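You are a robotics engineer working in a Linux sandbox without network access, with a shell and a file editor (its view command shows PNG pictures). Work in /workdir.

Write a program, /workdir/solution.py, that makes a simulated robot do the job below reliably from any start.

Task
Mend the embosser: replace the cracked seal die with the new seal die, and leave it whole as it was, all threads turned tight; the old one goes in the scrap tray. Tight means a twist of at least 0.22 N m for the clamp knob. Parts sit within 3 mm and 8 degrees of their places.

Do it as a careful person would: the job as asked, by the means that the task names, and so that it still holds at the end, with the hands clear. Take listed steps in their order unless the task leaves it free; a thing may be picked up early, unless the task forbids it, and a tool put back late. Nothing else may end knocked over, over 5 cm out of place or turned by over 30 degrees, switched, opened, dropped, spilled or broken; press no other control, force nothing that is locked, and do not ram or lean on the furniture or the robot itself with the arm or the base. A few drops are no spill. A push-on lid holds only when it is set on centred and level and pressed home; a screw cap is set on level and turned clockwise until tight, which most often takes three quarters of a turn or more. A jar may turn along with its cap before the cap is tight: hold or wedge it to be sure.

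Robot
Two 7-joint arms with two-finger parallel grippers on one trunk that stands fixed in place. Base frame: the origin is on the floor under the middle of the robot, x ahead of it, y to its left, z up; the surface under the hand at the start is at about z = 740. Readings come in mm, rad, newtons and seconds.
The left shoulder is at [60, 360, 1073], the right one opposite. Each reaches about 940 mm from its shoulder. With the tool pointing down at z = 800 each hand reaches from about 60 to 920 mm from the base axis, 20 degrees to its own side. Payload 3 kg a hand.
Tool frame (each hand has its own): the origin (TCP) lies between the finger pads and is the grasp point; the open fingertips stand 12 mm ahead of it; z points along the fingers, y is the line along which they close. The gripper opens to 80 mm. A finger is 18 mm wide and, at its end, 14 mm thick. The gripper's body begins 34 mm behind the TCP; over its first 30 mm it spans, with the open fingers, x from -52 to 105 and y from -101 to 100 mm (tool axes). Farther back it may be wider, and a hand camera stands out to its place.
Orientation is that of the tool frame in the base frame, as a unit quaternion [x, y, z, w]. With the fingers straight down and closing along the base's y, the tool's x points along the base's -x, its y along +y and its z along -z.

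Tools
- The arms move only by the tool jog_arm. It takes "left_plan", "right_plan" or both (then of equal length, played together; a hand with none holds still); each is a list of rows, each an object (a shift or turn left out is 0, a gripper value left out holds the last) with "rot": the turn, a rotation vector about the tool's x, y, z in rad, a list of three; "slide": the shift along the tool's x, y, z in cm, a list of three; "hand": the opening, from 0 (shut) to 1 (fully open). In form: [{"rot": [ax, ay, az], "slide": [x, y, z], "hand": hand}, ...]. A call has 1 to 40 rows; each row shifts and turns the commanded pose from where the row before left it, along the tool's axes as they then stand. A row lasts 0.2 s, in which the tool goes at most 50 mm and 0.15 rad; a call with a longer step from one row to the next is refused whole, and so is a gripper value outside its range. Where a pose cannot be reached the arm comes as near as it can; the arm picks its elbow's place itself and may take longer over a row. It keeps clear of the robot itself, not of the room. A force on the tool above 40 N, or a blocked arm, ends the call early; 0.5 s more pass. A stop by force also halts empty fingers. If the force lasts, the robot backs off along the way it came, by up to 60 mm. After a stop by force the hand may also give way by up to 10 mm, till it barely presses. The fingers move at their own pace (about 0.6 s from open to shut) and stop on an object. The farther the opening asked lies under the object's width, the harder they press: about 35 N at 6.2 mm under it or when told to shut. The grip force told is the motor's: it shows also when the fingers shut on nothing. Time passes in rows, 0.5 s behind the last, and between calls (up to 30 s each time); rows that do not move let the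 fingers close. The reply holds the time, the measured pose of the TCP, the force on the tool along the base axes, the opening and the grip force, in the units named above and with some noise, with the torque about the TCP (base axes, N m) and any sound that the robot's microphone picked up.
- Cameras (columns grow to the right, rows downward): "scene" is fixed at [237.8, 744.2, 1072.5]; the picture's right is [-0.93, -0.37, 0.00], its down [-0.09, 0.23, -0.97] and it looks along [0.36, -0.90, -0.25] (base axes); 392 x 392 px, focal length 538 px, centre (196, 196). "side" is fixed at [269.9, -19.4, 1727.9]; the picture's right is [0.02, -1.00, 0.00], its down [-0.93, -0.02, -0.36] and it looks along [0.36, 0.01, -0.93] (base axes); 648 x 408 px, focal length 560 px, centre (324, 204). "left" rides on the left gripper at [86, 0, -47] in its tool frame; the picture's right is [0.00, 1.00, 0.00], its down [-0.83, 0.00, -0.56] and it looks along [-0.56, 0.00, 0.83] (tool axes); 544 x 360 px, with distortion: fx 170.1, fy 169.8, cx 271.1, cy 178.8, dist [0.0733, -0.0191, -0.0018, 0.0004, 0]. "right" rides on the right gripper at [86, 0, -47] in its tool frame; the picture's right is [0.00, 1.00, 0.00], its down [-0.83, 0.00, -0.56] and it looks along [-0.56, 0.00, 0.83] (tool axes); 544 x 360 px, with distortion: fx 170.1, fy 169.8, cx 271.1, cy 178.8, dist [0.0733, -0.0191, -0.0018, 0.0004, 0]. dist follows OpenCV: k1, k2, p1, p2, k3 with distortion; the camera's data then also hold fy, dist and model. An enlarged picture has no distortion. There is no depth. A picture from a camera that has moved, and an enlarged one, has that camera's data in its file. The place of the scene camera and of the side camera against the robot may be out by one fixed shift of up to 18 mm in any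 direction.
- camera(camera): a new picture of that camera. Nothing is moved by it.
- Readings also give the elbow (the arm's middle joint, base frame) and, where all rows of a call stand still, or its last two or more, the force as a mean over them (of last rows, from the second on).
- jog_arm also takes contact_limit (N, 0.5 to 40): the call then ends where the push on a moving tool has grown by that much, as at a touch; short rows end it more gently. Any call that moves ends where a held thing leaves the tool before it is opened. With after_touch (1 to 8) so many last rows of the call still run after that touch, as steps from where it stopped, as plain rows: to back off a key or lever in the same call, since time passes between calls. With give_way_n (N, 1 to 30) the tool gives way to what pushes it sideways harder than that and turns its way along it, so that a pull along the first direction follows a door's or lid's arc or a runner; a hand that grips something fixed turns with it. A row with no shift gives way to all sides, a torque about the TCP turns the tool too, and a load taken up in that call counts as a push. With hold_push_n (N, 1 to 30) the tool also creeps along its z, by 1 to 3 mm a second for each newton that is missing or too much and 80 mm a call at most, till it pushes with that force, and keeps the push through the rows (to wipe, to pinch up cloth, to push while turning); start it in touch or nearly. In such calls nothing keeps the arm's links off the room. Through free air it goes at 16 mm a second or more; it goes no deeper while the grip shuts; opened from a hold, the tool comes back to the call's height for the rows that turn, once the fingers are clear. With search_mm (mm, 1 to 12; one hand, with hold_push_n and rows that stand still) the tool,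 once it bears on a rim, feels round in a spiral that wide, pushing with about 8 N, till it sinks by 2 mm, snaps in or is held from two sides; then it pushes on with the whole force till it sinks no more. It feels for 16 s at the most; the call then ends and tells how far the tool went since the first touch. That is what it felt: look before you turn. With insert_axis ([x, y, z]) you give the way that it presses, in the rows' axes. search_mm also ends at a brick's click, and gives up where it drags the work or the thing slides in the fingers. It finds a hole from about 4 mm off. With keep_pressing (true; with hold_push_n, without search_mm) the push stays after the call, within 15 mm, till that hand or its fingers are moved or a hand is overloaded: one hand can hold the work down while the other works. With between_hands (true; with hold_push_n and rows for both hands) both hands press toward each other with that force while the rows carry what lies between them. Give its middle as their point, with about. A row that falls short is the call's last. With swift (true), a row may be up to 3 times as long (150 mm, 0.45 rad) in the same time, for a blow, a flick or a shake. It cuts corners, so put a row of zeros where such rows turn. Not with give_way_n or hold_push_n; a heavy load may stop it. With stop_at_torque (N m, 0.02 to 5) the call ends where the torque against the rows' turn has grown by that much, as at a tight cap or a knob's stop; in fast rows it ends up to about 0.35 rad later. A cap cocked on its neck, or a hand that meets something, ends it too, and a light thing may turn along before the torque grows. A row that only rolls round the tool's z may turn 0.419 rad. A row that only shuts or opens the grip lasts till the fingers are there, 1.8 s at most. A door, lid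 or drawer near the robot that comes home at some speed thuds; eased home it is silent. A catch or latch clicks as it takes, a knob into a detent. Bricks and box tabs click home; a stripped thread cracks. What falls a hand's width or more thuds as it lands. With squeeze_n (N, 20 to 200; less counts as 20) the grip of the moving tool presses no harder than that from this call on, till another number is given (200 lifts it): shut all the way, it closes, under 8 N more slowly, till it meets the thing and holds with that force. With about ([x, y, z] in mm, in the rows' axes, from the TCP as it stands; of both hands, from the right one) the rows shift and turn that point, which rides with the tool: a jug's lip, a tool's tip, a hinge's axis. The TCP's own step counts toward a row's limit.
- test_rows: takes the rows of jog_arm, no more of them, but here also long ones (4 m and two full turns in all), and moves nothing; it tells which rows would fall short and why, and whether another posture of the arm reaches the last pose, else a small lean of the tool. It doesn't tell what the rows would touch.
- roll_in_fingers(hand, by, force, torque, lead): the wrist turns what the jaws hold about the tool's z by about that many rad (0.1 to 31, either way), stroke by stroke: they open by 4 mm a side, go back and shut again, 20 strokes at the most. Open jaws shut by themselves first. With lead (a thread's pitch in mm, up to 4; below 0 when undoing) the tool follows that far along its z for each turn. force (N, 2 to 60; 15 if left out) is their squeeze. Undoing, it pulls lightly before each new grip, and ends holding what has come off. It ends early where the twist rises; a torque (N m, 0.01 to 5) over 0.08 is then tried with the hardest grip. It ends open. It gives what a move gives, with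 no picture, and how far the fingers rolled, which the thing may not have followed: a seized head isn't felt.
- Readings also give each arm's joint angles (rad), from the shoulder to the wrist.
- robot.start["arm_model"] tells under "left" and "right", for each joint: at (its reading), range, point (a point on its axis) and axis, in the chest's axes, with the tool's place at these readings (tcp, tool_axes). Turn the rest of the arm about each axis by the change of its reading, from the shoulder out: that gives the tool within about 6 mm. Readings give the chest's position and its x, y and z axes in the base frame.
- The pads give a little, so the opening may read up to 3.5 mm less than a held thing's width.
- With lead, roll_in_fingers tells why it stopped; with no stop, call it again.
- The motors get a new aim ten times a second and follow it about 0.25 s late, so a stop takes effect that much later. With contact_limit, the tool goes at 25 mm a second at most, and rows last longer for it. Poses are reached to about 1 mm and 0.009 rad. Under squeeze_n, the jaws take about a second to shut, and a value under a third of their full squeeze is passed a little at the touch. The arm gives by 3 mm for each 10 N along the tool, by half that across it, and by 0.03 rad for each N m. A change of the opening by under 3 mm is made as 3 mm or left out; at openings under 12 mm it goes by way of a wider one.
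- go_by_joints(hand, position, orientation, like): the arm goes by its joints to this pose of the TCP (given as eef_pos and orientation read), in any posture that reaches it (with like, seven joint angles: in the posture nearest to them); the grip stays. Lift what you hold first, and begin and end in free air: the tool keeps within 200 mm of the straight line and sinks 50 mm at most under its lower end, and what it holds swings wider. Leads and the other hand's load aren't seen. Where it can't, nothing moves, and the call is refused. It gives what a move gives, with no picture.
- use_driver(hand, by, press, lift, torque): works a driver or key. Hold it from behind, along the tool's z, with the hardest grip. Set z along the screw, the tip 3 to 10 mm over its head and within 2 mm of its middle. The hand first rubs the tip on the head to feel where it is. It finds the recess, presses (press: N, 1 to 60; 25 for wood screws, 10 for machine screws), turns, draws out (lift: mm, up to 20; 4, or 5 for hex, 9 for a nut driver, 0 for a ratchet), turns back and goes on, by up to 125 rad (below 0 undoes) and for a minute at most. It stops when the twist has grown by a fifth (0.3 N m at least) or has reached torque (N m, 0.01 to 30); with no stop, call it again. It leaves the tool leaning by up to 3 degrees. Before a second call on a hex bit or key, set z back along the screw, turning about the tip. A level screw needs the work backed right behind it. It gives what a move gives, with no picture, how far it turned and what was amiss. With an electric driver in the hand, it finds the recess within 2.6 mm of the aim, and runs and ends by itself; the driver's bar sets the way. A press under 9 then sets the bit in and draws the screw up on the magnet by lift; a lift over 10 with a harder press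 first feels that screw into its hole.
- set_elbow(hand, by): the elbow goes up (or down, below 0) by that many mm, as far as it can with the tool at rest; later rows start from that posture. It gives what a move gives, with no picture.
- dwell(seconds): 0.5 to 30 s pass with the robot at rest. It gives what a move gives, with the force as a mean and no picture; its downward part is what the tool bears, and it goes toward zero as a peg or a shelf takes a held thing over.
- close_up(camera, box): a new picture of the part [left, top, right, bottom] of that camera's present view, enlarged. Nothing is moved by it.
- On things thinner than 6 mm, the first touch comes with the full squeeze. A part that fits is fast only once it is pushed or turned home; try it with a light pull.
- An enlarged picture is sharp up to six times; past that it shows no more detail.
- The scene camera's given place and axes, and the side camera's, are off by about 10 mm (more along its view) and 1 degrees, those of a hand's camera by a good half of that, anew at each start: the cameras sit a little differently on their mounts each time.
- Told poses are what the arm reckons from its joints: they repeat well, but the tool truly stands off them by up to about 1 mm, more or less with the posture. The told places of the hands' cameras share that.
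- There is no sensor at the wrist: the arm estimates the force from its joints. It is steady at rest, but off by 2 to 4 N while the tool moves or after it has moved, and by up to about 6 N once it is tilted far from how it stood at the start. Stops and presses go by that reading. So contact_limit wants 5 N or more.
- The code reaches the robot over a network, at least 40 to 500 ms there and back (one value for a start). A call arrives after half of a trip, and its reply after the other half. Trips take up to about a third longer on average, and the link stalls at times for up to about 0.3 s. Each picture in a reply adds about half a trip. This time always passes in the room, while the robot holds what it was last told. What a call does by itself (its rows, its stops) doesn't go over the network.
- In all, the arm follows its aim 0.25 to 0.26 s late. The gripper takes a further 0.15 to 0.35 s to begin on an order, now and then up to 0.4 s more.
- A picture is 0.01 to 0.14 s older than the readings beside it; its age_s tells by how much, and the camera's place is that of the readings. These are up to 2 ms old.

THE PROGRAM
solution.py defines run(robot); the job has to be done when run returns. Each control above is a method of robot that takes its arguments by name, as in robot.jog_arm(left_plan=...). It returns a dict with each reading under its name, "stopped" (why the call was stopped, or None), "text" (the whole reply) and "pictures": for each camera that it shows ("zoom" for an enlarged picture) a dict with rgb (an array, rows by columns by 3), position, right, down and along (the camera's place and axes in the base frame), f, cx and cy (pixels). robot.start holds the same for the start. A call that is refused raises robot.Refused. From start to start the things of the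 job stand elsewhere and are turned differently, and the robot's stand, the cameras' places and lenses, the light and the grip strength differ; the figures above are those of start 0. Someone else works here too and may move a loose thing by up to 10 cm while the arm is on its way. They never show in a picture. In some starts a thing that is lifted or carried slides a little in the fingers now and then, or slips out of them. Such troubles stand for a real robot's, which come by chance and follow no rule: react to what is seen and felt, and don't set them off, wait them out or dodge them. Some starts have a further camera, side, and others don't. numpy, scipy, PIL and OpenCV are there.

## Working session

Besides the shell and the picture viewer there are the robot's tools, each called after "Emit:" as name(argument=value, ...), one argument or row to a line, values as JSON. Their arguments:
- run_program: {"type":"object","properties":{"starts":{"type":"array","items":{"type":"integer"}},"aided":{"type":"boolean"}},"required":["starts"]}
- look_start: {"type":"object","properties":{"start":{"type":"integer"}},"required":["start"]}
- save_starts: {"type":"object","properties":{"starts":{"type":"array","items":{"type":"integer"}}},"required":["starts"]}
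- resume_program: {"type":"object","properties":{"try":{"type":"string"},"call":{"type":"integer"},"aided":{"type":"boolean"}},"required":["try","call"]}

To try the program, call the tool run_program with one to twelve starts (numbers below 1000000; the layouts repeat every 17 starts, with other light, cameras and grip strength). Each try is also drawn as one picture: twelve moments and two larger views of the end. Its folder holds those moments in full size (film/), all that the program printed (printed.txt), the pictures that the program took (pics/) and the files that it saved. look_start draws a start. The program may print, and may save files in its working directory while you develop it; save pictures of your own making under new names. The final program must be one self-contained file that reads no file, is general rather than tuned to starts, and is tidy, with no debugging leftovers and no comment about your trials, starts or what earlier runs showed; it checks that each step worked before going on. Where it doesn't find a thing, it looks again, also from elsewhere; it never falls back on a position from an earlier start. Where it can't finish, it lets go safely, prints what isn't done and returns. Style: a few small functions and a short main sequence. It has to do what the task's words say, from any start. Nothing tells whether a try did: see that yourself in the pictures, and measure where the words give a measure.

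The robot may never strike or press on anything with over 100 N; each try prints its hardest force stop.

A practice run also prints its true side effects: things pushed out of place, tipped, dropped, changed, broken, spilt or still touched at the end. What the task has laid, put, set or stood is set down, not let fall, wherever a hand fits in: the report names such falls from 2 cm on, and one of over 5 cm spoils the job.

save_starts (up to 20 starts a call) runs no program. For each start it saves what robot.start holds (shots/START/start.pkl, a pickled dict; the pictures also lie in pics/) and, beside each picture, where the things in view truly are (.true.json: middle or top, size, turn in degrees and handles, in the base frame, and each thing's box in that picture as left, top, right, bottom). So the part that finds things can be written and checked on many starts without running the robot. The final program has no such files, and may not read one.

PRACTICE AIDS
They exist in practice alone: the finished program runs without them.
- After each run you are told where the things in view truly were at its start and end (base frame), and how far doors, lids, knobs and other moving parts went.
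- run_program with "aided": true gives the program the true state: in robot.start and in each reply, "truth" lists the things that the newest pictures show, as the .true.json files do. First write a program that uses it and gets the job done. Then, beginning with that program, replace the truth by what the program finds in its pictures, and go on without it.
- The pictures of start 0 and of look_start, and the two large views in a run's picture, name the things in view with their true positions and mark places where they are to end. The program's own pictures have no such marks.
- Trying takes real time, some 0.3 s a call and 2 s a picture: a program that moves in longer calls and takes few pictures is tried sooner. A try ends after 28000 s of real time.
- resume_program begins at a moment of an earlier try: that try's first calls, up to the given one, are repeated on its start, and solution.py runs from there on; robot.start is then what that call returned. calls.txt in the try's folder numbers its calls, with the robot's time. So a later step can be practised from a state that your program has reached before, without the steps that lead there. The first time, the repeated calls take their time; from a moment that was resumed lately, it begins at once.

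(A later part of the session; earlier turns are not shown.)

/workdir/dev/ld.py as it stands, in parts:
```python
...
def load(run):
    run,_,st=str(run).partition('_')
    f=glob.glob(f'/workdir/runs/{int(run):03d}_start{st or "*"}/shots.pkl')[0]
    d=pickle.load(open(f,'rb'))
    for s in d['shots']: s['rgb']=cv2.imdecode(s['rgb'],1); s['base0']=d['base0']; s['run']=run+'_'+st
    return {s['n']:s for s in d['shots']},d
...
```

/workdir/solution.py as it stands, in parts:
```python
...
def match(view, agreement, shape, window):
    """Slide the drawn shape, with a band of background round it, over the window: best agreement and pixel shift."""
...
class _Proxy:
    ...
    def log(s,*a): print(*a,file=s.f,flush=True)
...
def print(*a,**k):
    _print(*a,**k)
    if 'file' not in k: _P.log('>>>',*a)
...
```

View /workdir/runs/044_start145/film.png

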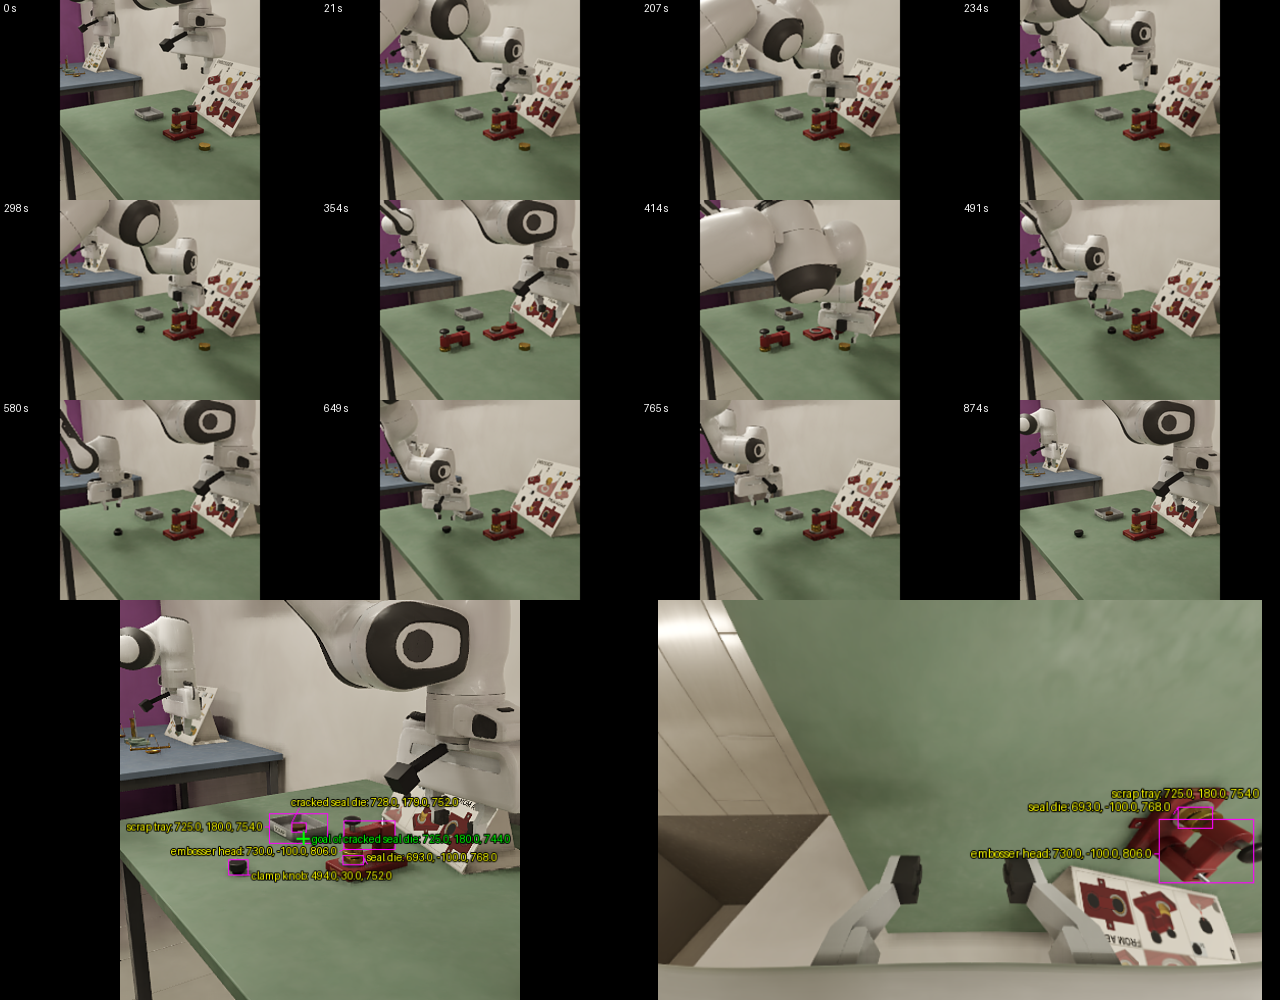

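```bash
cd /workdir && grep -h -B1 -A3 "go_by" runs/016_start4/solution.py | cut -c1-220; cat runs/016_start4/printed.txt | tail -12 | cut -c1-250; python3 - <<'E'
import re,glob
for f in sorted(glob.glob('/workdir/runs/0[34]*/log.txt')):
    last={}
    for l in open(f):
        m=re.match(r'(\d+) (\w+) t\d+ ([lr]) .*?\[([-\d., ]+)\] yaw (\S+).* q (\S+) (\S+) (\S+) (\S+)',l)
        if not m: continue
        q=[float(x) for x in m.groups()[5:]]
        if m[2]=='set_': print(f.split('/')[3],m[1],m[3],m[4],last.get(m[3]),'->',q)
        last[m[3]]=q
E
grep -n "set_elbow" runs/044_start145/calls.txt | head -5; python3 - <<'E'
import pickle,glob
s=pickle.load(open(sorted(glob.glob('/workdir/shots/*/start.pkl'))[0],'rb'))
for h in ('left','right'):
    print(h,s[h+'_joint angles']); print(s['arm_model'][h])
E
```

```text
        try:
            r=c.call('go_by_joints',hand='right',position=g[:3,3].tolist(),orientation=Rotation.from_matrix(g[:3,:3]).as_quat().tolist(),like=like)
            print([l[:200] for l in r['text'].split('\n') if not l.startswith(('left_','right_','chest','time_s'))],np.round(like,2))
        except robot.Refused as e: print('REF',e)
        show('joint')
joint t36.9 [560. -59. 880.] yaw -0 [ 0.07  0.42  0.48  2.09 -0.3   0.7   0.74] [ 253. -308. 1331.]
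[] [0.64 0.3  0.   1.8  0.   1.2  0.72]
joint t39.0 [600.  39. 880.] yaw -0 [ 0.38  0.62  0.3   1.72 -0.23  0.84  0.78] [ 282. -246. 1284.]
[] [0.7  0.3  0.   1.8  0.   1.2  0.78]
joint t40.6 [640. 130. 880.] yaw 0 [ 0.72  0.89 -0.03  1.2   0.03  1.05  0.69] [ 285. -165. 1208.]
[] [-0.11  0.3   0.    1.8   0.    1.2  -0.03]
joint t44.5 [ 430. -400. 1040.] yaw -0 [-0.5  -0.55  0.38  2.66  0.23  1.01 -0.29] [ -11. -287. 1383.]
[] [ 0.51  0.3   0.    1.8   0.    1.2  -2.31]
joint t48.1 [700.   0. 900.] yaw 166 [ 0.48  0.77  0.04  1.37 -0.03  1.   -2.37] [ 305. -227. 1244.]
[] [0.11 0.3  0.   1.8  0.   1.2  1.69]
joint t54.0 [ 600. -300.  900.] yaw -86 [ 0.62  0.28 -0.51  2.24  0.22  0.67  1.46] [ 210. -302. 1358.]
every row is in reach ['stopped', 'text', 'every row is in reach', 'truth', 'pictures']
031_start11 171 r 501.6, 169.2, 982.8 [0.2, 0.7, 0.9, -1.9] -> [0.7, 0.5, 0.2, -2.2]
031_start15 327 l 561.3, 499.9, 978.4 [0.8, 0.1, -1.1, -0.4] -> [0.8, 0.1, -1.1, -0.4]
031_start15 350 l 561.9, 500.3, 979.8 [1.0, 0.1, -1.2, -0.4] -> [1.0, 0.1, -1.2, -0.4]
031_start15 356 l 541.1, 219.9, 1029.9 [1.3, -0.0, -1.0, 0.5] -> [1.3, -0.0, -1.0, 0.5]
031_start15 370 l 559.8, 499.8, 978.9 [1.0, 0.1, -1.3, -0.4] -> [1.0, 0.1, -1.3, -0.4]
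031_start15 377 l 600.5, 99.0, 1029.6 [1.3, 0.4, -0.9, 0.2] -> [1.1, 0.4, -0.8, 0.2]
031_start15 395 l 564.7, 500.3, 979.1 [1.0, 0.1, -1.2, -0.4] -> [1.0, 0.1, -1.2, -0.4]
031_start15 401 l 541.8, 219.4, 1030.7 [1.3, -0.0, -1.0, 0.5] -> [1.3, -0.0, -1.0, 0.5]
031_start15 415 l 562.0, 499.9, 978.1 [1.0, 0.2, -1.3, -0.4] -> [1.0, 0.2, -1.3, -0.4]
031_start15 421 l 600.5, 100.3, 1029.4 [1.3, 0.4, -1.0, 0.2] -> [1.2, 0.4, -0.9, 0.2]
031_start15 424 l 539.7, 218.9, 1030.2 [1.3, -0.1, -1.0, 0.6] -> [1.3, -0.1, -1.0, 0.6]
031_start15 440 l 561.5, 500.0, 979.4 [1.0, 0.1, -1.3, -0.4] -> [1.0, 0.1, -1.3, -0.4]
031_start15 444 l 599.3, 101.0, 1031.9 [1.2, 0.4, -0.9, 0.2] -> [1.1, 0.3, -0.7, 0.2]
031_start15 460 l 562.9, 499.4, 975.5 [0.9, 0.1, -1.2, -0.4] -> [0.9, 0.1, -1.2, -0.4]
031_start15 468 l 539.7, 219.5, 1030.6 [1.3, -0.1, -1.0, 0.6] -> [1.3, -0.0, -1.0, 0.5]
031_start15 484 l 559.5, 498.9, 980.2 [1.1, 0.1, -1.3, -0.4] -> [1.1, 0.1, -1.3, -0.4]
031_start15 490 l 541.3, 219.2, 1030.0 [1.4, -0.0, -1.1, 0.5] -> [1.4, -0.0, -1.1, 0.5]
031_start15 493 l 639.2, 251.7, 1029.8 [1.1, 0.3, -0.9, -1.1] -> [0.9, 0.3, -0.7, -1.0]
031_start15 505 l 559.7, 500.0, 980.9 [0.9, 0.1, -1.2, -0.3] -> [0.9, 0.1, -1.1, -0.3]
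031_start15 528 l 562.8, 499.6, 979.6 [1.0, 0.1, -1.3, -0.4] -> [1.0, 0.1, -1.3, -0.4]
031_start15 532 l 600.7, 100.0, 1031.2 [1.2, 0.4, -0.9, 0.2] -> [1.1, 0.3, -0.7, 0.2]
031_start15 540 r 560.2, -499.4, 978.7 [0.7, 0.1, -0.9, -0.3] -> [0.7, 0.1, -0.9, -0.3]
031_start15 549 l 562.6, 498.5, 977.1 [0.9, 0.1, -1.2, -0.4] -> [0.9, 0.1, -1.2, -0.4]
031_start15 558 l 539.2, 219.4, 1030.3 [1.2, -0.1, -0.9, 0.6] -> [1.2, -0.1, -0.9, 0.6]
031_start15 564 r 559.3, -499.7, 980.5 [0.6, 0.0, -0.9, -0.3] -> [0.6, 0.0, -0.9, -0.3]
031_start15 575 r 564.7, -499.2, 976.2 [0.7, 0.1, -1.0, -0.4] -> [0.7, 0.1, -1.0, -0.4]
031_start15 577 l 561.2, 499.7, 977.8 [1.0, 0.2, -1.3, -0.4] -> [1.0, 0.2, -1.3, -0.4]
031_start15 583 l 540.5, 218.6, 1030.1 [1.3, -0.1, -1.0, 0.6] -> [1.3, -0.1, -1.0, 0.6]
031_start15 586 l 640.7, 250.4, 1030.3 [1.1, 0.3, -0.9, -1.1] -> [0.8, 0.3, -0.7, -1.0]
031_start15 590 r 560.0, -500.9, 979.8 [0.8, 0.1, -1.0, -0.3] -> [0.8, 0.1, -1.0, -0.3]
031_start15 599 l 559.1, 498.2, 979.3 [0.9, 0.1, -1.1, -0.3] -> [0.9, 0.1, -1.1, -0.3]
031_start15 612 r 558.8, -499.6, 980.3 [0.6, 0.0, -0.9, -0.3] -> [0.6, 0.0, -0.9, -0.3]
031_start15 623 l 562.6, 499.2, 978.8 [1.0, 0.1, -1.2, -0.4] -> [1.0, 0.1, -1.2, -0.4]
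031_start15 629 l 540.7, 220.6, 1029.8 [1.3, -0.0, -1.0, 0.5] -> [1.3, -0.0, -1.0, 0.5]
031_start15 635 r 563.4, -499.6, 976.6 [0.9, 0.1, -1.2, -0.4] -> [0.9, 0.1, -1.1, -0.4]
031_start15 644 l 560.7, 498.2, 980.6 [1.1, 0.1, -1.3, -0.4] -> [1.1, 0.1, -1.3, -0.4]
031_start15 650 l 600.0, 99.8, 1029.9 [1.2, 0.4, -0.9, 0.2] -> [1.1, 0.4, -0.8, 0.2]
031_start15 658 r 558.1, -500.0, 980.4 [0.8, 0.1, -1.1, -0.3] -> [0.8, 0.1, -1.1, -0.3]
031_start15 669 l 559.7, 499.4, 981.3 [1.0, 0.1, -1.3, -0.4] -> [1.0, 0.1, -1.3, -0.4]
031_start15 673 l 601.1, 100.2, 1029.7 [1.2, 0.4, -0.9, 0.2] -> [1.1, 0.3, -0.7, 0.2]
031_start15 681 r 563.0, -499.9, 980.3 [1.0, 0.1, -1.3, -0.4] -> [1.0, 0.1, -1.3, -0.4]
031_start15 685 r 600.2, -100.1, 1027.9 [1.2, 0.4, -0.9, 0.2] -> [1.1, 0.4, -0.8, 0.2]
031_start15 691 l 559.5, 500.4, 980.3 [1.0, 0.1, -1.2, -0.4] -> [1.0, 0.1, -1.2, -0.4]
031_start15 699 l 539.5, 219.8, 1031.2 [1.2, -0.1, -0.9, 0.6] -> [1.2, -0.1, -0.9, 0.6]
031_start15 705 r 558.1, -499.4, 979.8 [0.7, 0.1, -1.0, -0.3] -> [0.7, 0.1, -1.0, -0.3]
031_start15 716 l 561.9, 499.6, 977.9 [1.0, 0.2, -1.3, -0.4] -> [1.0, 0.1, -1.3, -0.4]
031_start15 720 l 599.9, 100.3, 1028.7 [1.2, 0.4, -0.9, 0.2] -> [1.1, 0.4, -0.7, 0.2]
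031_start15 728 r 563.1, -499.8, 976.4 [0.9, 0.1, -1.2, -0.4] -> [0.9, 0.1, -1.2, -0.4]
031_start15 734 r 539.8, -219.3, 1028.8 [1.2, -0.1, -1.0, 0.5] -> [1.2, -0.1, -1.0, 0.5]
031_start15 738 l 561.0, 499.1, 978.2 [1.0, 0.1, -1.2, -0.4] -> [1.0, 0.1, -1.2, -0.4]
031_start15 747 l 540.6, 218.6, 1029.9 [1.3, -0.0, -1.0, 0.6] -> [1.3, -0.0, -1.0, 0.6]
031_start15 753 r 558.5, -499.9, 980.5 [0.9, 0.1, -1.2, -0.3] -> [0.9, 0.1, -1.2, -0.3]
031_start15 759 r 539.9, -220.0, 1030.5 [1.2, -0.1, -0.9, 0.5] -> [1.2, -0.1, -0.9, 0.5]
031_start15 765 l 560.3, 500.1, 979.6 [1.0, 0.2, -1.3, -0.4] -> [1.0, 0.1, -1.3, -0.4]
031_start15 769 l 600.3, 101.2, 1030.0 [1.2, 0.4, -0.9, 0.2] -> [1.1, 0.3, -0.7, 0.2]
031_start15 777 r 561.0, -500.2, 977.2 [1.0, 0.2, -1.3, -0.4] -> [1.0, 0.2, -1.3, -0.4]
031_start15 783 r 540.1, -219.3, 1029.8 [1.3, -0.0, -1.1, 0.6] -> [1.3, -0.0, -1.1, 0.6]
031_start15 787 l 561.0, 499.4, 976.2 [0.9, 0.1, -1.2, -0.4] -> [0.9, 0.1, -1.2, -0.4]
031_start15 795 l 540.1, 219.4, 1031.0 [1.2, -0.0, -1.0, 0.6] -> [1.2, -0.0, -1.0, 0.6]
031_start15 801 r 559.8, -499.6, 980.7 [1.0, 0.1, -1.3, -0.4] -> [1.0, 0.1, -1.3, -0.4]
031_start15 807 r 541.2, -219.9, 1031.5 [1.3, -0.1, -1.1, 0.6] -> [1.3, -0.1, -1.1, 0.6]
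031_start15 810 r 639.1, -251.0, 1029.1 [1.1, 0.3, -0.9, -1.1] -> [0.9, 0.3, -0.7, -1.0]
031_start15 814 l 561.1, 499.7, 976.2 [1.0, 0.2, -1.3, -0.4] -> [1.0, 0.2, -1.3, -0.4]
031_start15 818 l 599.6, 100.0, 1030.4 [1.2, 0.4, -0.9, 0.2] -> [1.1, 0.3, -0.7, 0.3]
031_start15 826 r 564.3, -500.6, 977.2 [0.8, 0.1, -1.1, -0.4] -> [0.8, 0.1, -1.1, -0.4]
031_start15 835 l 561.2, 500.0, 975.1 [1.0, 0.1, -1.2, -0.4] -> [0.9, 0.1, -1.2, -0.4]
031_start15 843 l 539.8, 219.5, 1029.3 [1.2, -0.0, -0.9, 0.6] -> [1.2, -0.0, -0.9, 0.6]
031_start15 849 r 559.1, -499.8, 978.5 [0.8, 0.1, -1.1, -0.3] -> [0.8, 0.1, -1.1, -0.3]
031_start15 860 l 560.8, 499.0, 975.8 [1.0, 0.2, -1.3, -0.4] -> [1.0, 0.2, -1.3, -0.4]
031_start15 866 l 541.2, 219.2, 1029.7 [1.3, -0.0, -1.1, 0.6] -> [1.3, -0.0, -1.1, 0.6]
031_start15 869 l 639.6, 250.7, 1029.8 [1.1, 0.3, -0.9, -1.1] -> [0.8, 0.3, -0.7, -1.0]
031_start15 873 r 561.6, -500.2, 980.0 [1.0, 0.1, -1.3, -0.4] -> [1.0, 0.1, -1.2, -0.4]
031_start15 879 r 540.8, -220.0, 1029.2 [1.3, -0.1, -1.0, 0.5] -> [1.3, -0.1, -1.0, 0.5]
031_start15 883 l 563.1, 499.1, 977.9 [0.8, 0.1, -1.1, -0.4] -> [0.8, 0.1, -1.1, -0.4]
031_start15 896 r 560.6, -500.5, 979.0 [0.9, 0.1, -1.2, -0.4] -> [1.0, 0.1, -1.3, -0.4]
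031_start15 902 r 539.6, -219.4, 1029.6 [1.3, -0.1, -1.0, 0.6] -> [1.3, -0.1, -1.0, 0.5]
031_start15 908 l 561.2, 500.2, 978.1 [0.9, 0.1, -1.2, -0.4] -> [0.9, 0.1, -1.2, -0.4]
031_start15 914 l 539.3, 219.2, 1029.9 [1.3, -0.1, -1.0, 0.5] -> [1.3, -0.1, -1.0, 0.5]
031_start15 920 r 560.5, -499.9, 980.1 [1.0, 0.1, -1.3, -0.4] -> [1.0, 0.1, -1.3, -0.4]
031_start15 926 r 540.0, -219.0, 1029.8 [1.3, -0.1, -1.0, 0.6] -> [1.3, -0.1, -1.0, 0.5]
031_start15 930 l 562.5, 499.6, 977.6 [1.0, 0.2, -1.3, -0.4] -> [1.0, 0.2, -1.3, -0.4]
031_start15 937 l 600.4, 100.3, 1029.1 [1.3, 0.4, -0.9, 0.2] -> [1.2, 0.4, -0.8, 0.2]
031_start15 940 l 539.9, 219.6, 1029.3 [1.2, -0.1, -1.0, 0.5] -> [1.2, -0.1, -1.0, 0.5]
031_start15 946 r 560.3, -499.7, 979.5 [1.0, 0.1, -1.3, -0.4] -> [1.0, 0.1, -1.3, -0.4]
031_start15 950 r 601.5, -101.1, 1031.1 [1.2, 0.4, -0.9, 0.2] -> [1.1, 0.3, -0.7, 0.2]
031_start15 958 l 560.6, 500.7, 978.4 [1.0, 0.1, -1.3, -0.4] -> [1.0, 0.1, -1.3, -0.4]
031_start15 964 l 541.1, 219.4, 1029.2 [1.3, -0.1, -1.0, 0.5] -> [1.3, -0.1, -1.0, 0.5]
031_start15 967 l 640.3, 251.4, 1030.0 [1.1, 0.3, -0.9, -1.1] -> [0.9, 0.3, -0.7, -1.0]
031_start15 971 r 561.9, -498.4, 977.0 [0.9, 0.1, -1.2, -0.4] -> [0.9, 0.1, -1.2, -0.4]
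031_start15 977 r 540.1, -220.2, 1030.2 [1.2, -0.1, -1.0, 0.6] -> [1.2, -0.1, -1.0, 0.5]
031_start15 981 l 560.5, 499.3, 980.2 [0.8, 0.1, -1.1, -0.3] -> [0.8, 0.1, -1.1, -0.3]
031_start15 994 r 560.5, -500.5, 979.4 [0.9, 0.1, -1.2, -0.4] -> [0.9, 0.1, -1.2, -0.4]
031_start15 1000 r 539.7, -219.5, 1029.8 [1.2, -0.0, -1.0, 0.5] -> [1.2, -0.0, -1.0, 0.5]
031_start15 1006 l 559.6, 499.9, 978.9 [1.0, 0.1, -1.3, -0.4] -> [1.0, 0.1, -1.3, -0.4]
031_start15 1012 l 540.2, 218.8, 1030.0 [1.3, -0.0, -1.0, 0.6] -> [1.3, -0.0, -1.0, 0.6]
031_start15 1018 r 561.8, -500.3, 979.9 [1.0, 0.1, -1.3, -0.4] -> [1.0, 0.1, -1.3, -0.4]
031_start15 1022 r 599.4, -99.9, 1030.2 [1.2, 0.4, -0.9, 0.2] -> [1.1, 0.3, -0.7, 0.2]
031_start15 1028 l 562.6, 500.9, 980.0 [1.0, 0.2, -1.3, -0.4] -> [1.0, 0.2, -1.3, -0.4]
031_start15 1034 l 600.6, 99.7, 1029.8 [1.3, 0.4, -1.0, 0.2] -> [0.8, 0.3, -0.4, 0.3]
031_start15 1042 r 559.4, -499.3, 978.7 [0.7, 0.1, -1.0, -0.3] -> [0.7, 0.1, -1.0, -0.3]
031_start15 1063 r 563.0, -499.5, 976.6 [0.9, 0.1, -1.2, -0.4] -> [0.9, 0.1, -1.2, -0.4]
031_start15 1069 r 539.6, -219.6, 1029.9 [1.2, -0.1, -1.0, 0.6] -> [1.2, -0.1, -1.0, 0.5]
031_start15 1085 r 558.4, -499.6, 981.2 [0.9, 0.1, -1.2, -0.3] -> [0.9, 0.1, -1.2, -0.3]
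031_start15 1091 r 540.5, -219.7, 1030.8 [1.2, -0.0, -0.9, 0.5] -> [1.2, -0.0, -0.9, 0.5]
031_start15 1097 l 561.3, 500.0, 980.5 [0.6, 0.1, -0.9, -0.3] -> [0.7, 0.1, -1.0, -0.3]
031_start15 1108 r 560.2, -498.7, 978.6 [1.1, 0.2, -1.3, -0.4] -> [1.1, 0.1, -1.3, -0.4]
031_start15 1112 r 597.9, -98.9, 1030.6 [1.2, 0.4, -0.9, 0.2] -> [1.1, 0.3, -0.7, 0.2]
031_start15 1118 l 563.0, 498.8, 975.8 [0.9, 0.1, -1.1, -0.4] -> [0.9, 0.1, -1.1, -0.4]
031_start15 1132 r 560.0, -499.6, 979.5 [0.7, 0.1, -1.0, -0.3] -> [0.7, 0.1, -1.0, -0.3]
031_start15 1143 l 560.0, 499.3, 976.3 [1.0, 0.1, -1.3, -0.4] -> [1.0, 0.1, -1.3, -0.4]
031_start15 1149 l 541.8, 219.8, 1030.3 [1.3, -0.0, -1.1, 0.5] -> [1.3, -0.0, -1.1, 0.5]
031_start15 1152 l 638.8, 250.8, 1030.2 [1.1, 0.3, -0.9, -1.1] -> [0.9, 0.3, -0.7, -1.0]
031_start15 1156 r 560.2, -500.1, 979.4 [0.8, 0.1, -1.1, -0.3] -> [0.8, 0.1, -1.1, -0.3]
031_start15 1165 l 562.3, 500.9, 979.2 [0.8, 0.1, -1.1, -0.4] -> [0.8, 0.1, -1.1, -0.4]
031_start15 1178 r 559.4, -499.9, 979.9 [0.7, 0.1, -1.0, -0.3] -> [0.7, 0.1, -1.0, -0.3]
031_start15 1189 l 561.8, 500.1, 980.4 [1.0, 0.1, -1.3, -0.4] -> [1.0, 0.1, -1.3, -0.4]
031_start15 1195 l 540.1, 219.7, 1029.9 [1.3, -0.1, -1.0, 0.6] -> [1.3, -0.1, -1.0, 0.6]
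031_start15 1201 r 563.1, -500.5, 980.4 [0.9, 0.1, -1.2, -0.4] -> [0.9, 0.1, -1.2, -0.4]
031_start15 1207 r 540.4, -220.2, 1029.6 [1.3, -0.1, -1.0, 0.6] -> [1.3, -0.0, -1.0, 0.5]
031_start15 1211 l 563.7, 499.5, 976.5 [1.0, 0.2, -1.3, -0.4] -> [1.0, 0.2, -1.3, -0.4]
031_start15 1217 l 600.7, 99.7, 1030.5 [1.3, 0.4, -1.0, 0.2] -> [0.7, 0.3, -0.3, 0.4]
031_start15 1225 r 559.6, -499.7, 980.6 [1.0, 0.1, -1.2, -0.4] -> [1.0, 0.1, -1.2, -0.4]
031_start15 1231 r 540.2, -219.6, 1030.0 [1.3, -0.0, -1.0, 0.5] -> [1.3, -0.0, -1.0, 0.5]
031_start15 1247 r 560.5, -499.7, 979.7 [1.0, 0.1, -1.3, -0.4] -> [1.0, 0.1, -1.3, -0.4]
031_start15 1251 r 600.5, -100.3, 1027.8 [1.2, 0.4, -0.9, 0.2] -> [1.1, 0.4, -0.7, 0.2]
031_start15 1269 r 559.7, -498.6, 979.0 [0.7, 0.1, -1.0, -0.3] -> [0.7, 0.1, -1.0, -0.3]
031_start15 1280 l 562.6, 499.6, 977.1 [0.7, 0.1, -1.0, -0.4] -> [0.7, 0.1, -1.0, -0.3]
031_start15 1291 r 563.2, -499.2, 978.7 [0.9, 0.1, -1.2, -0.4] -> [0.9, 0.1, -1.2, -0.4]
031_start15 1297 r 540.1, -219.6, 1028.9 [1.2, -0.0, -1.0, 0.5] -> [1.2, -0.0, -1.0, 0.5]
031_start15 1301 l 562.1, 500.3, 979.7 [0.9, 0.1, -1.2, -0.4] -> [0.9, 0.1, -1.2, -0.4]
031_start15 1315 r 561.2, -499.8, 979.9 [0.9, 0.1, -1.2, -0.4] -> [0.9, 0.1, -1.2, -0.4]
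031_start15 1321 r 539.7, -220.4, 1030.1 [1.2, -0.1, -0.9, 0.6] -> [1.2, -0.0, -0.9, 0.5]
031_start15 1327 l 564.1, 500.2, 978.1 [1.0, 0.2, -1.3, -0.4] -> [1.0, 0.2, -1.3, -0.4]
031_start15 1331 l 597.6, 99.7, 1030.1 [1.3, 0.4, -0.9, 0.2] -> [1.1, 0.3, -0.8, 0.2]
031_start15 1339 r 562.3, -499.0, 976.8 [1.0, 0.2, -1.3, -0.4] -> [1.0, 0.2, -1.3, -0.4]
031_start15 1343 r 599.4, -102.2, 1031.4 [1.2, 0.4, -0.9, 0.2] -> [1.1, 0.3, -0.7, 0.2]
031_start15 1349 l 560.7, 499.1, 976.9 [1.0, 0.1, -1.3, -0.4] -> [1.0, 0.1, -1.3, -0.4]
031_start15 1357 l 540.1, 220.1, 1030.5 [1.3, -0.1, -1.0, 0.6] -> [1.3, -0.1, -1.0, 0.6]
031_start15 1363 r 560.8, -500.3, 980.0 [0.7, 0.1, -1.0, -0.3] -> [0.8, 0.1, -1.1, -0.3]
031_start15 1374 l 558.6, 499.9, 980.1 [1.0, 0.1, -1.3, -0.4] -> [1.0, 0.1, -1.3, -0.4]
031_start15 1380 l 541.5, 219.9, 1030.5 [1.3, -0.1, -1.1, 0.6] -> [1.3, -0.1, -1.1, 0.6]
031_start15 1383 l 638.8, 251.2, 1028.5 [1.1, 0.3, -0.9, -1.1] -> [0.8, 0.3, -0.7, -1.0]
031_start15 1387 r 564.5, -500.6, 980.6 [0.9, 0.1, -1.2, -0.4] -> [0.9, 0.1, -1.2, -0.4]
031_start15 1393 r 540.1, -220.3, 1029.7 [1.2, -0.1, -0.9, 0.5] -> [1.2, -0.1, -0.9, 0.5]
031_start15 1397 l 560.5, 500.1, 977.9 [0.8, 0.1, -1.1, -0.4] -> [0.8, 0.1, -1.1, -0.4]
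031_start15 1410 r 558.1, -499.7, 980.8 [0.9, 0.1, -1.2, -0.3] -> [0.9, 0.1, -1.2, -0.3]
031_start15 1416 r 539.5, -219.1, 1029.7 [1.2, -0.1, -0.9, 0.6] -> [1.2, -0.1, -0.9, 0.5]
031_start15 1422 l 560.7, 500.9, 979.3 [1.0, 0.1, -1.3, -0.4] -> [1.0, 0.1, -1.3, -0.4]
031_start15 1428 l 539.5, 219.9, 1030.0 [1.3, -0.1, -1.0, 0.6] -> [1.3, -0.1, -1.0, 0.6]
031_start15 1434 r 561.6, -498.9, 978.5 [1.0, 0.1, -1.3, -0.4] -> [1.0, 0.1, -1.3, -0.4]
031_start15 1438 r 599.8, -101.4, 1031.4 [1.2, 0.4, -0.9, 0.2] -> [1.1, 0.3, -0.8, 0.2]
031_start15 1444 l 562.7, 500.1, 977.9 [1.0, 0.2, -1.3, -0.4] -> [1.0, 0.2, -1.3, -0.4]
031_start15 1450 l 600.6, 100.0, 1031.0 [1.3, 0.4, -1.0, 0.2] -> [0.7, 0.3, -0.3, 0.4]
031_start15 1458 r 560.9, -499.4, 979.8 [0.7, 0.1, -1.0, -0.3] -> [0.7, 0.1, -1.0, -0.3]
031_start15 1479 r 561.2, -497.9, 976.7 [1.0, 0.1, -1.2, -0.4] -> [0.9, 0.1, -1.2, -0.4]
031_start15 1485 r 540.2, -217.6, 1029.5 [1.3, -0.0, -1.0, 0.5] -> [1.3, -0.1, -1.0, 0.5]
031_start15 1502 r 559.1, -499.5, 980.1 [1.0, 0.1, -1.2, -0.3] -> [0.9, 0.1, -1.2, -0.3]
031_start15 1508 r 539.0, -219.4, 1030.0 [1.2, -0.1, -1.0, 0.6] -> [1.2, -0.1, -1.0, 0.6]
031_start15 1524 r 563.6, -499.8, 975.9 [1.0, 0.2, -1.3, -0.4] -> [1.0, 0.2, -1.3, -0.4]
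031_start15 1528 r 600.4, -100.5, 1032.4 [1.2, 0.4, -0.9, 0.2] -> [1.1, 0.3, -0.7, 0.2]
031_start15 1534 l 562.5, 500.1, 981.1 [0.6, 0.1, -0.9, -0.3] -> [0.6, 0.1, -0.9, -0.3]
031_start15 1547 r 561.1, -499.7, 979.5 [0.7, 0.1, -1.0, -0.3] -> [0.7, 0.1, -1.0, -0.3]
031_start15 1558 l 559.6, 498.1, 977.6 [0.9, 0.1, -1.2, -0.4] -> [0.9, 0.1, -1.2, -0.4]
031_start15 1564 l 539.8, 219.7, 1028.8 [1.2, -0.0, -0.9, 0.6] -> [1.2, -0.0, -0.9, 0.5]
031_start15 1570 r 562.3, -500.4, 976.9 [0.9, 0.1, -1.2, -0.4] -> [0.9, 0.1, -1.2, -0.4]
031_start15 1576 r 539.2, -219.6, 1029.3 [1.2, -0.1, -1.0, 0.5] -> [1.2, -0.1, -1.0, 0.5]
031_start15 1580 l 563.0, 501.1, 980.2 [1.0, 0.1, -1.3, -0.4] -> [1.0, 0.1, -1.3, -0.4]
031_start15 1586 l 599.6, 100.7, 1030.3 [1.2, 0.4, -0.9, 0.2] -> [1.1, 0.3, -0.7, 0.2]
031_start15 1594 r 558.3, -499.4, 979.1 [0.9, 0.1, -1.2, -0.3] -> [0.9, 0.1, -1.2, -0.3]
031_start15 1600 r 540.2, -218.5, 1029.5 [1.2, -0.0, -1.0, 0.5] -> [1.2, -0.0, -1.0, 0.5]
031_start15 1606 l 563.8, 498.8, 978.3 [0.9, 0.1, -1.2, -0.4] -> [0.9, 0.1, -1.2, -0.4]
031_start15 1612 l 539.8, 220.1, 1029.5 [1.3, -0.1, -1.0, 0.5] -> [1.3, -0.1, -1.0, 0.5]
031_start15 1618 r 559.4, -499.8, 977.5 [1.0, 0.1, -1.3, -0.4] -> [1.0, 0.1, -1.3, -0.4]
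031_start15 1624 r 540.8, -220.0, 1029.1 [1.3, -0.1, -1.0, 0.6] -> [1.3, -0.1, -1.0, 0.6]
031_start15 1628 l 561.3, 499.0, 978.7 [1.0, 0.1, -1.3, -0.4] -> [1.0, 0.1, -1.3, -0.4]
031_start15 1634 l 600.3, 100.1, 1030.4 [1.2, 0.4, -0.9, 0.2] -> [1.1, 0.4, -0.8, 0.2]
031_start15 1642 r 561.4, -500.8, 981.0 [1.0, 0.1, -1.3, -0.4] -> [1.0, 0.1, -1.3, -0.4]
031_start15 1648 r 540.9, -220.1, 1030.5 [1.3, -0.1, -1.1, 0.5] -> [1.3, -0.1, -1.1, 0.5]
031_start15 1651 r 640.0, -249.9, 1029.9 [1.1, 0.3, -0.9, -1.1] -> [0.9, 0.3, -0.7, -1.0]
031_start15 1655 l 562.2, 499.9, 978.6 [1.0, 0.1, -1.3, -0.4] -> [1.0, 0.1, -1.3, -0.4]
031_start15 1661 l 540.0, 219.7, 1028.8 [1.3, -0.1, -1.0, 0.6] -> [1.3, -0.1, -1.0, 0.5]
031_start15 1664 l 639.9, 249.2, 1031.0 [1.0, 0.3, -0.9, -1.1] -> [0.9, 0.3, -0.7, -1.0]
031_start15 1668 r 560.3, -498.7, 978.1 [0.9, 0.1, -1.1, -0.4] -> [0.9, 0.1, -1.1, -0.4]
031_start15 1677 l 561.6, 499.5, 978.6 [0.8, 0.1, -1.1, -0.4] -> [0.8, 0.1, -1.1, -0.4]
031_start7 241 r 560.0, -499.8, 978.8 [-1.6, 0.1, 1.3, -0.1] -> [-1.6, 0.1, 1.3, -0.1]
031_start7 279 r 734.9, -51.2, 881.9 [-0.2, 1.1, 0.9, -2.3] -> [0.2, 0.9, 0.4, -2.6]
031_start7 311 l 560.9, 500.6, 979.9 [1.2, 0.9, -1.6, -1.0] -> [1.1, 0.2, -1.4, -0.4]
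031_start7 336 l 474.8, 83.6, 858.0 [1.7, 0.5, -1.0, 0.8] -> [1.3, 0.3, -0.7, 1.1]
032_start16 138 r 635.3, 50.8, 882.8 [-0.1, 1.0, 1.0, -2.1] -> [0.5, 0.7, 0.2, -2.4]
032_start31 115 r 553.1, 200.4, 867.1 [0.2, 1.2, 1.1, -2.7] -> [0.6, 0.9, 0.4, -3.0]
032_start31 309 l 528.2, -57.1, 932.3 [-0.3, 0.9, 1.2, -2.4] -> [0.4, 0.4, 0.4, -2.8]
032_start35 102 r 468.2, -9.3, 818.5 [-0.4, 0.9, 1.1, -1.9] -> [0.2, 0.5, 0.5, -2.4]
035_start52 102 r 558.2, -189.8, 818.1 [-0.8, 0.9, 1.1, -2.2] -> [-0.1, 0.5, 0.5, -2.7]
035_start63 40 r 612.1, -176.3, 900.4 [-0.7, 0.6, 1.0, -3.5] -> [-0.4, 0.5, 0.8, -3.6]
035_start63 114 r 641.6, -100.9, 865.2 [-0.6, 1.6, 1.6, -3.6] -> [-0.6, 1.6, 1.6, -3.6]
035_start63 116 r 641.6, -100.8, 865.1 [-0.6, 1.6, 1.6, -3.6] -> [-0.6, 1.6, 1.6, -3.6]
035_start63 118 r 641.6, -100.8, 865.1 [-0.6, 1.6, 1.6, -3.6] -> [-0.6, 1.6, 1.6, -3.6]
035_start63 120 r 641.6, -100.8, 865.1 [-0.6, 1.6, 1.6, -3.6] -> [-0.6, 1.6, 1.6, -3.6]
035_start63 122 r 641.6, -100.8, 865.1 [-0.6, 1.6, 1.6, -3.6] -> [-0.6, 1.6, 1.6, -3.6]
035_start63 124 r 641.6, -100.8, 865.1 [-0.6, 1.6, 1.6, -3.6] -> [-0.6, 1.6, 1.6, -3.6]
035_start63 126 r 641.6, -100.8, 865.2 [-0.6, 1.6, 1.6, -3.6] -> [-0.6, 1.6, 1.6, -3.6]
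035_start63 128 r 641.6, -100.8, 865.1 [-0.6, 1.6, 1.6, -3.6] -> [-0.6, 1.6, 1.6, -3.6]
035_start63 130 r 641.6, -100.8, 865.1 [-0.6, 1.6, 1.6, -3.6] -> [-0.6, 1.6, 1.6, -3.6]
035_start63 132 r 641.6, -100.8, 865.2 [-0.6, 1.6, 1.6, -3.6] -> [-0.6, 1.6, 1.6, -3.6]
035_start63 134 r 641.6, -100.8, 865.1 [-0.6, 1.6, 1.6, -3.6] -> [-0.6, 1.6, 1.6, -3.6]
035_start63 136 r 641.6, -100.8, 865.1 [-0.6, 1.6, 1.6, -3.6] -> [-0.6, 1.6, 1.6, -3.6]
035_start63 141 r 641.9, -103.9, 969.2 [-0.6, 1.6, 1.8, -3.6] -> [-0.6, 1.6, 1.8, -3.6]
035_start63 143 r 641.9, -103.8, 969.2 [-0.6, 1.6, 1.8, -3.6] -> [-0.6, 1.6, 1.8, -3.6]
038_start40 119 r 584.8, -87.9, 930.5 [-0.4, 0.5, 1.0, -2.3] -> [0.5, 0.3, 0.0, -2.7]
038_start40 197 r 768.1, -48.5, 879.7 [0.5, 1.0, -0.2, 0.8] -> [0.5, 1.0, -0.2, 0.8]
038_start45 187 r 737.7, -101.7, 882.4 [-0.3, 1.1, 1.0, -2.4] -> [0.1, 0.8, 0.3, -2.7]
038_start49 106 r 704.4, -236.3, 847.8 [-0.6, 0.9, 0.9, -2.4] -> [-0.2, 0.7, 0.4, -2.7]
038_start56 164 r 480.0, 87.8, 852.8 [-0.1, 0.8, 1.0, -2.4] -> [0.5, 0.5, 0.3, -2.8]
040_start66 129 r 560.3, -500.8, 980.5 [-2.0, -0.5, 1.6, -0.7] -> [-2.0, -0.2, 1.8, -0.5]
040_start66 156 r 624.9, -39.4, 909.4 [-2.1, -0.6, 2.5, -3.2] -> [-2.1, -0.6, 2.6, -3.1]
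040_start66 175 r 591.4, -48.9, 838.4 [-1.7, -0.9, 2.1, -0.5] -> [-2.1, -0.6, 2.6, -0.2]
040_start66 194 r 635.9, -48.3, 879.4 [-2.0, -0.7, 2.5, -3.0] -> [-2.3, -0.6, 2.8, -2.8]
040_start68 90 l 419.6, -202.0, 920.7 [0.2, 0.8, 0.9, -2.5] -> [0.6, 0.6, 0.4, -2.8]
040_start69 150 r 467.5, -39.2, 819.7 [-0.5, 0.9, 1.1, -1.9] -> [0.1, 0.5, 0.5, -2.4]
040_start71 218 r 600.8, -250.8, 851.8 [-0.8, 0.7, 1.0, -2.4] -> [-0.2, 0.4, 0.4, -2.7]
040_start72 234 r 627.0, -33.5, 899.9 [-0.3, 0.8, 0.9, -2.5] -> [0.4, 0.5, 0.2, -2.9]
040_start73 270 r 559.6, -499.7, 979.8 [0.8, 0.1, -1.1, -0.3] -> [0.8, 0.1, -1.1, -0.3]
040_start73 345 r 584.0, -222.8, 921.2 [1.3, 0.4, -1.1, 1.0] -> [1.1, 0.3, -0.8, 1.1]
040_start73 401 r 564.0, -500.7, 978.2 [0.9, 0.1, -1.2, -0.4] -> [0.9, 0.1, -1.2, -0.4]
040_start73 422 r 562.7, -500.2, 979.1 [1.0, 0.1, -1.3, -0.4] -> [1.0, 0.1, -1.3, -0.4]
040_start73 427 r 599.9, -100.2, 1029.0 [1.2, 0.4, -0.9, 0.2] -> [1.2, 0.4, -0.8, 0.2]
040_start73 430 r 540.1, -219.7, 1030.2 [1.2, -0.1, -1.0, 0.5] -> [1.2, -0.0, -1.0, 0.5]
040_start73 446 r 561.0, -500.4, 978.4 [1.0, 0.1, -1.3, -0.4] -> [1.0, 0.1, -1.3, -0.4]
040_start73 452 r 541.1, -218.8, 1029.9 [1.3, -0.0, -1.1, 0.5] -> [1.3, -0.0, -1.1, 0.5]
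040_start73 468 r 559.4, -499.6, 982.5 [1.0, 0.1, -1.3, -0.4] -> [1.1, 0.1, -1.3, -0.4]
040_start73 473 r 600.8, -99.8, 1030.1 [1.3, 0.4, -1.0, 0.2] -> [1.2, 0.4, -0.9, 0.2]
040_start73 476 r 539.3, -219.7, 1029.7 [1.3, -0.1, -1.0, 0.6] -> [1.3, -0.1, -1.0, 0.5]
040_start73 492 r 562.5, -500.2, 979.6 [1.0, 0.1, -1.3, -0.4] -> [1.0, 0.1, -1.3, -0.4]
040_start73 498 r 540.2, -219.3, 1030.1 [1.3, -0.1, -1.0, 0.6] -> [1.3, -0.1, -1.0, 0.6]
044_start145 105 l 558.0, 499.6, 978.7 [1.4, -0.4, -1.6, 0.1] -> [1.5, -0.1, -1.8, -0.1]
044_start145 108 l 485.0, 65.9, 841.3 [2.9, -1.6, -1.6, 0.1] -> [2.9, -1.6, -1.6, 0.1]
044_start145 110 l 485.1, 66.0, 841.2 [2.9, -1.6, -1.6, 0.1] -> [2.9, -1.6, -1.6, 0.1]
044_start145 170 l 561.2, 499.8, 979.9 [1.5, -1.2, -1.4, 0.5] -> [1.5, -0.2, -1.7, -0.1]
044_start145 181 l 495.9, 55.6, 810.6 [2.9, -1.7, -1.6, -0.2] -> [2.9, -1.7, -1.6, -0.2]
044_start145 183 l 495.9, 55.6, 810.6 [2.9, -1.7, -1.6, -0.2] -> [2.9, -1.7, -1.6, -0.2]
044_start145 185 l 495.9, 55.6, 810.6 [2.9, -1.7, -1.6, -0.2] -> [2.9, -1.7, -1.6, -0.2]
044_start145 187 l 495.9, 55.6, 810.6 [2.9, -1.7, -1.6, -0.2] -> [2.9, -1.7, -1.6, -0.2]
044_start145 189 l 495.9, 55.6, 810.6 [2.9, -1.7, -1.6, -0.2] -> [2.9, -1.7, -1.6, -0.2]
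044_start145 191 l 495.9, 55.6, 810.6 [2.9, -1.7, -1.6, -0.2] -> [2.9, -1.7, -1.6, -0.2]
044_start145 193 l 495.9, 55.6, 810.6 [2.9, -1.7, -1.6, -0.2] -> [2.9, -1.7, -1.6, -0.2]
044_start145 195 l 495.9, 55.6, 810.6 [2.9, -1.7, -1.6, -0.2] -> [2.9, -1.7, -1.6, -0.2]
044_start145 197 l 495.9, 55.6, 810.6 [2.9, -1.7, -1.6, -0.2] -> [2.9, -1.7, -1.6, -0.2]
044_start145 199 l 495.9, 55.6, 810.6 [2.9, -1.7, -1.6, -0.2] -> [2.9, -1.7, -1.6, -0.2]
044_start145 201 l 495.9, 55.6, 810.6 [2.9, -1.7, -1.6, -0.2] -> [2.9, -1.7, -1.6, -0.2]
044_start145 203 l 495.9, 55.6, 810.6 [2.9, -1.7, -1.6, -0.2] -> [2.9, -1.7, -1.6, -0.2]
044_start145 205 l 495.9, 55.6, 810.6 [2.9, -1.7, -1.6, -0.2] -> [2.9, -1.7, -1.6, -0.2]
044_start145 207 l 495.9, 55.6, 810.6 [2.9, -1.7, -1.6, -0.2] -> [2.9, -1.7, -1.6, -0.2]
119:119 402.3 s set_elbow
160:160 473.2 s set_elbow
284:284 691.4 s set_elbow
287:287 697.4 s set_elbow
289:289 699.0 s set_elbow
left [0.19, -0.03, 0.115, 2.208, 0.003, 0.963, 0.302]
{'at': [0.18989, -0.02967, 0.11537, 2.20767, 0.00401, 0.96307, 0.30264], 'range': [[-2.86234, 2.86234], [-1.72788, 1.72788], [-2.86234, 2.86234], [0.10472, 3.03687], [-2.86234, 2.86234], [-0.57596, 3.12414], [-3.64774, 2.07694]], 'point': [[60.0, 360.0, 0.0], [60.0, 360.0, 0.0], [50.8, 361.8, 315.9], [129.5, 337.0, 318.3], [475.2, 228.5, 166.8], [475.2, 228.5, 166.8], [559.3, 202.3, 59.8]], 'axis': [[0.0, 0.0, -1.0], [0.1888, 0.982, 0.0], [0.0291, -0.0056, -0.9996], [0.3006, 0.9538, 0.0034], [-0.7837, 0.2449, 0.5708], [0.2983, 0.9545, 0.0001], [-0.0002, 0.0, 1.0]], 'slides': [False, False, False, False, False, False, False], 'tcp': [559.3, 202.3, -40.2], 'tool_axes': [[-1.0, 0.0002, -0.0002], [0.0002, 1.0, 0.0], [0.0002, 0.0, -1.0]]}
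right [0.079, 0.007, 0.019, 2.122, 0.0, 1.014, 0.098]
{'at': [0.07784, 0.00628, 0.01937, 2.12197, 0.0, 1.01334, 0.09721], 'range': [[-2.86234, 2.86234], [-1.72788, 1.72788], [-2.86234, 2.86234], [0.10472, 3.03687], [-2.86234, 2.86234], [-0.57596, 3.12414], [-3.64774, 2.07694]], 'point': [[60.0, -360.0, 0.0], [60.0, -360.0, 0.0], [62.0, -359.8, 316.0], [144.1, -351.8, 315.5], [511.8, -315.9, 182.3], [511.8, -315.9, 182.3], [599.4, -307.4, 75.3]], 'axis': [[0.0, 0.0, 1.0], [-0.0778, 0.997, 0.0], [0.0063, 0.0005, 1.0], [-0.0971, 0.9953, 0.0001], [0.8445, 0.0825, -0.5291], [-0.0971, 0.9953, 0.0001], [-0.0001, 0.0001, -1.0]], 'slides': [False, False, False, False, False, False, False], 'tcp': [599.4, -307.4, -24.7], 'tool_axes': [[-1.0, -0.0001, 0.0001], [-0.0001, 1.0, 0.0001], [-0.0001, 0.0001, -1.0]]}
```

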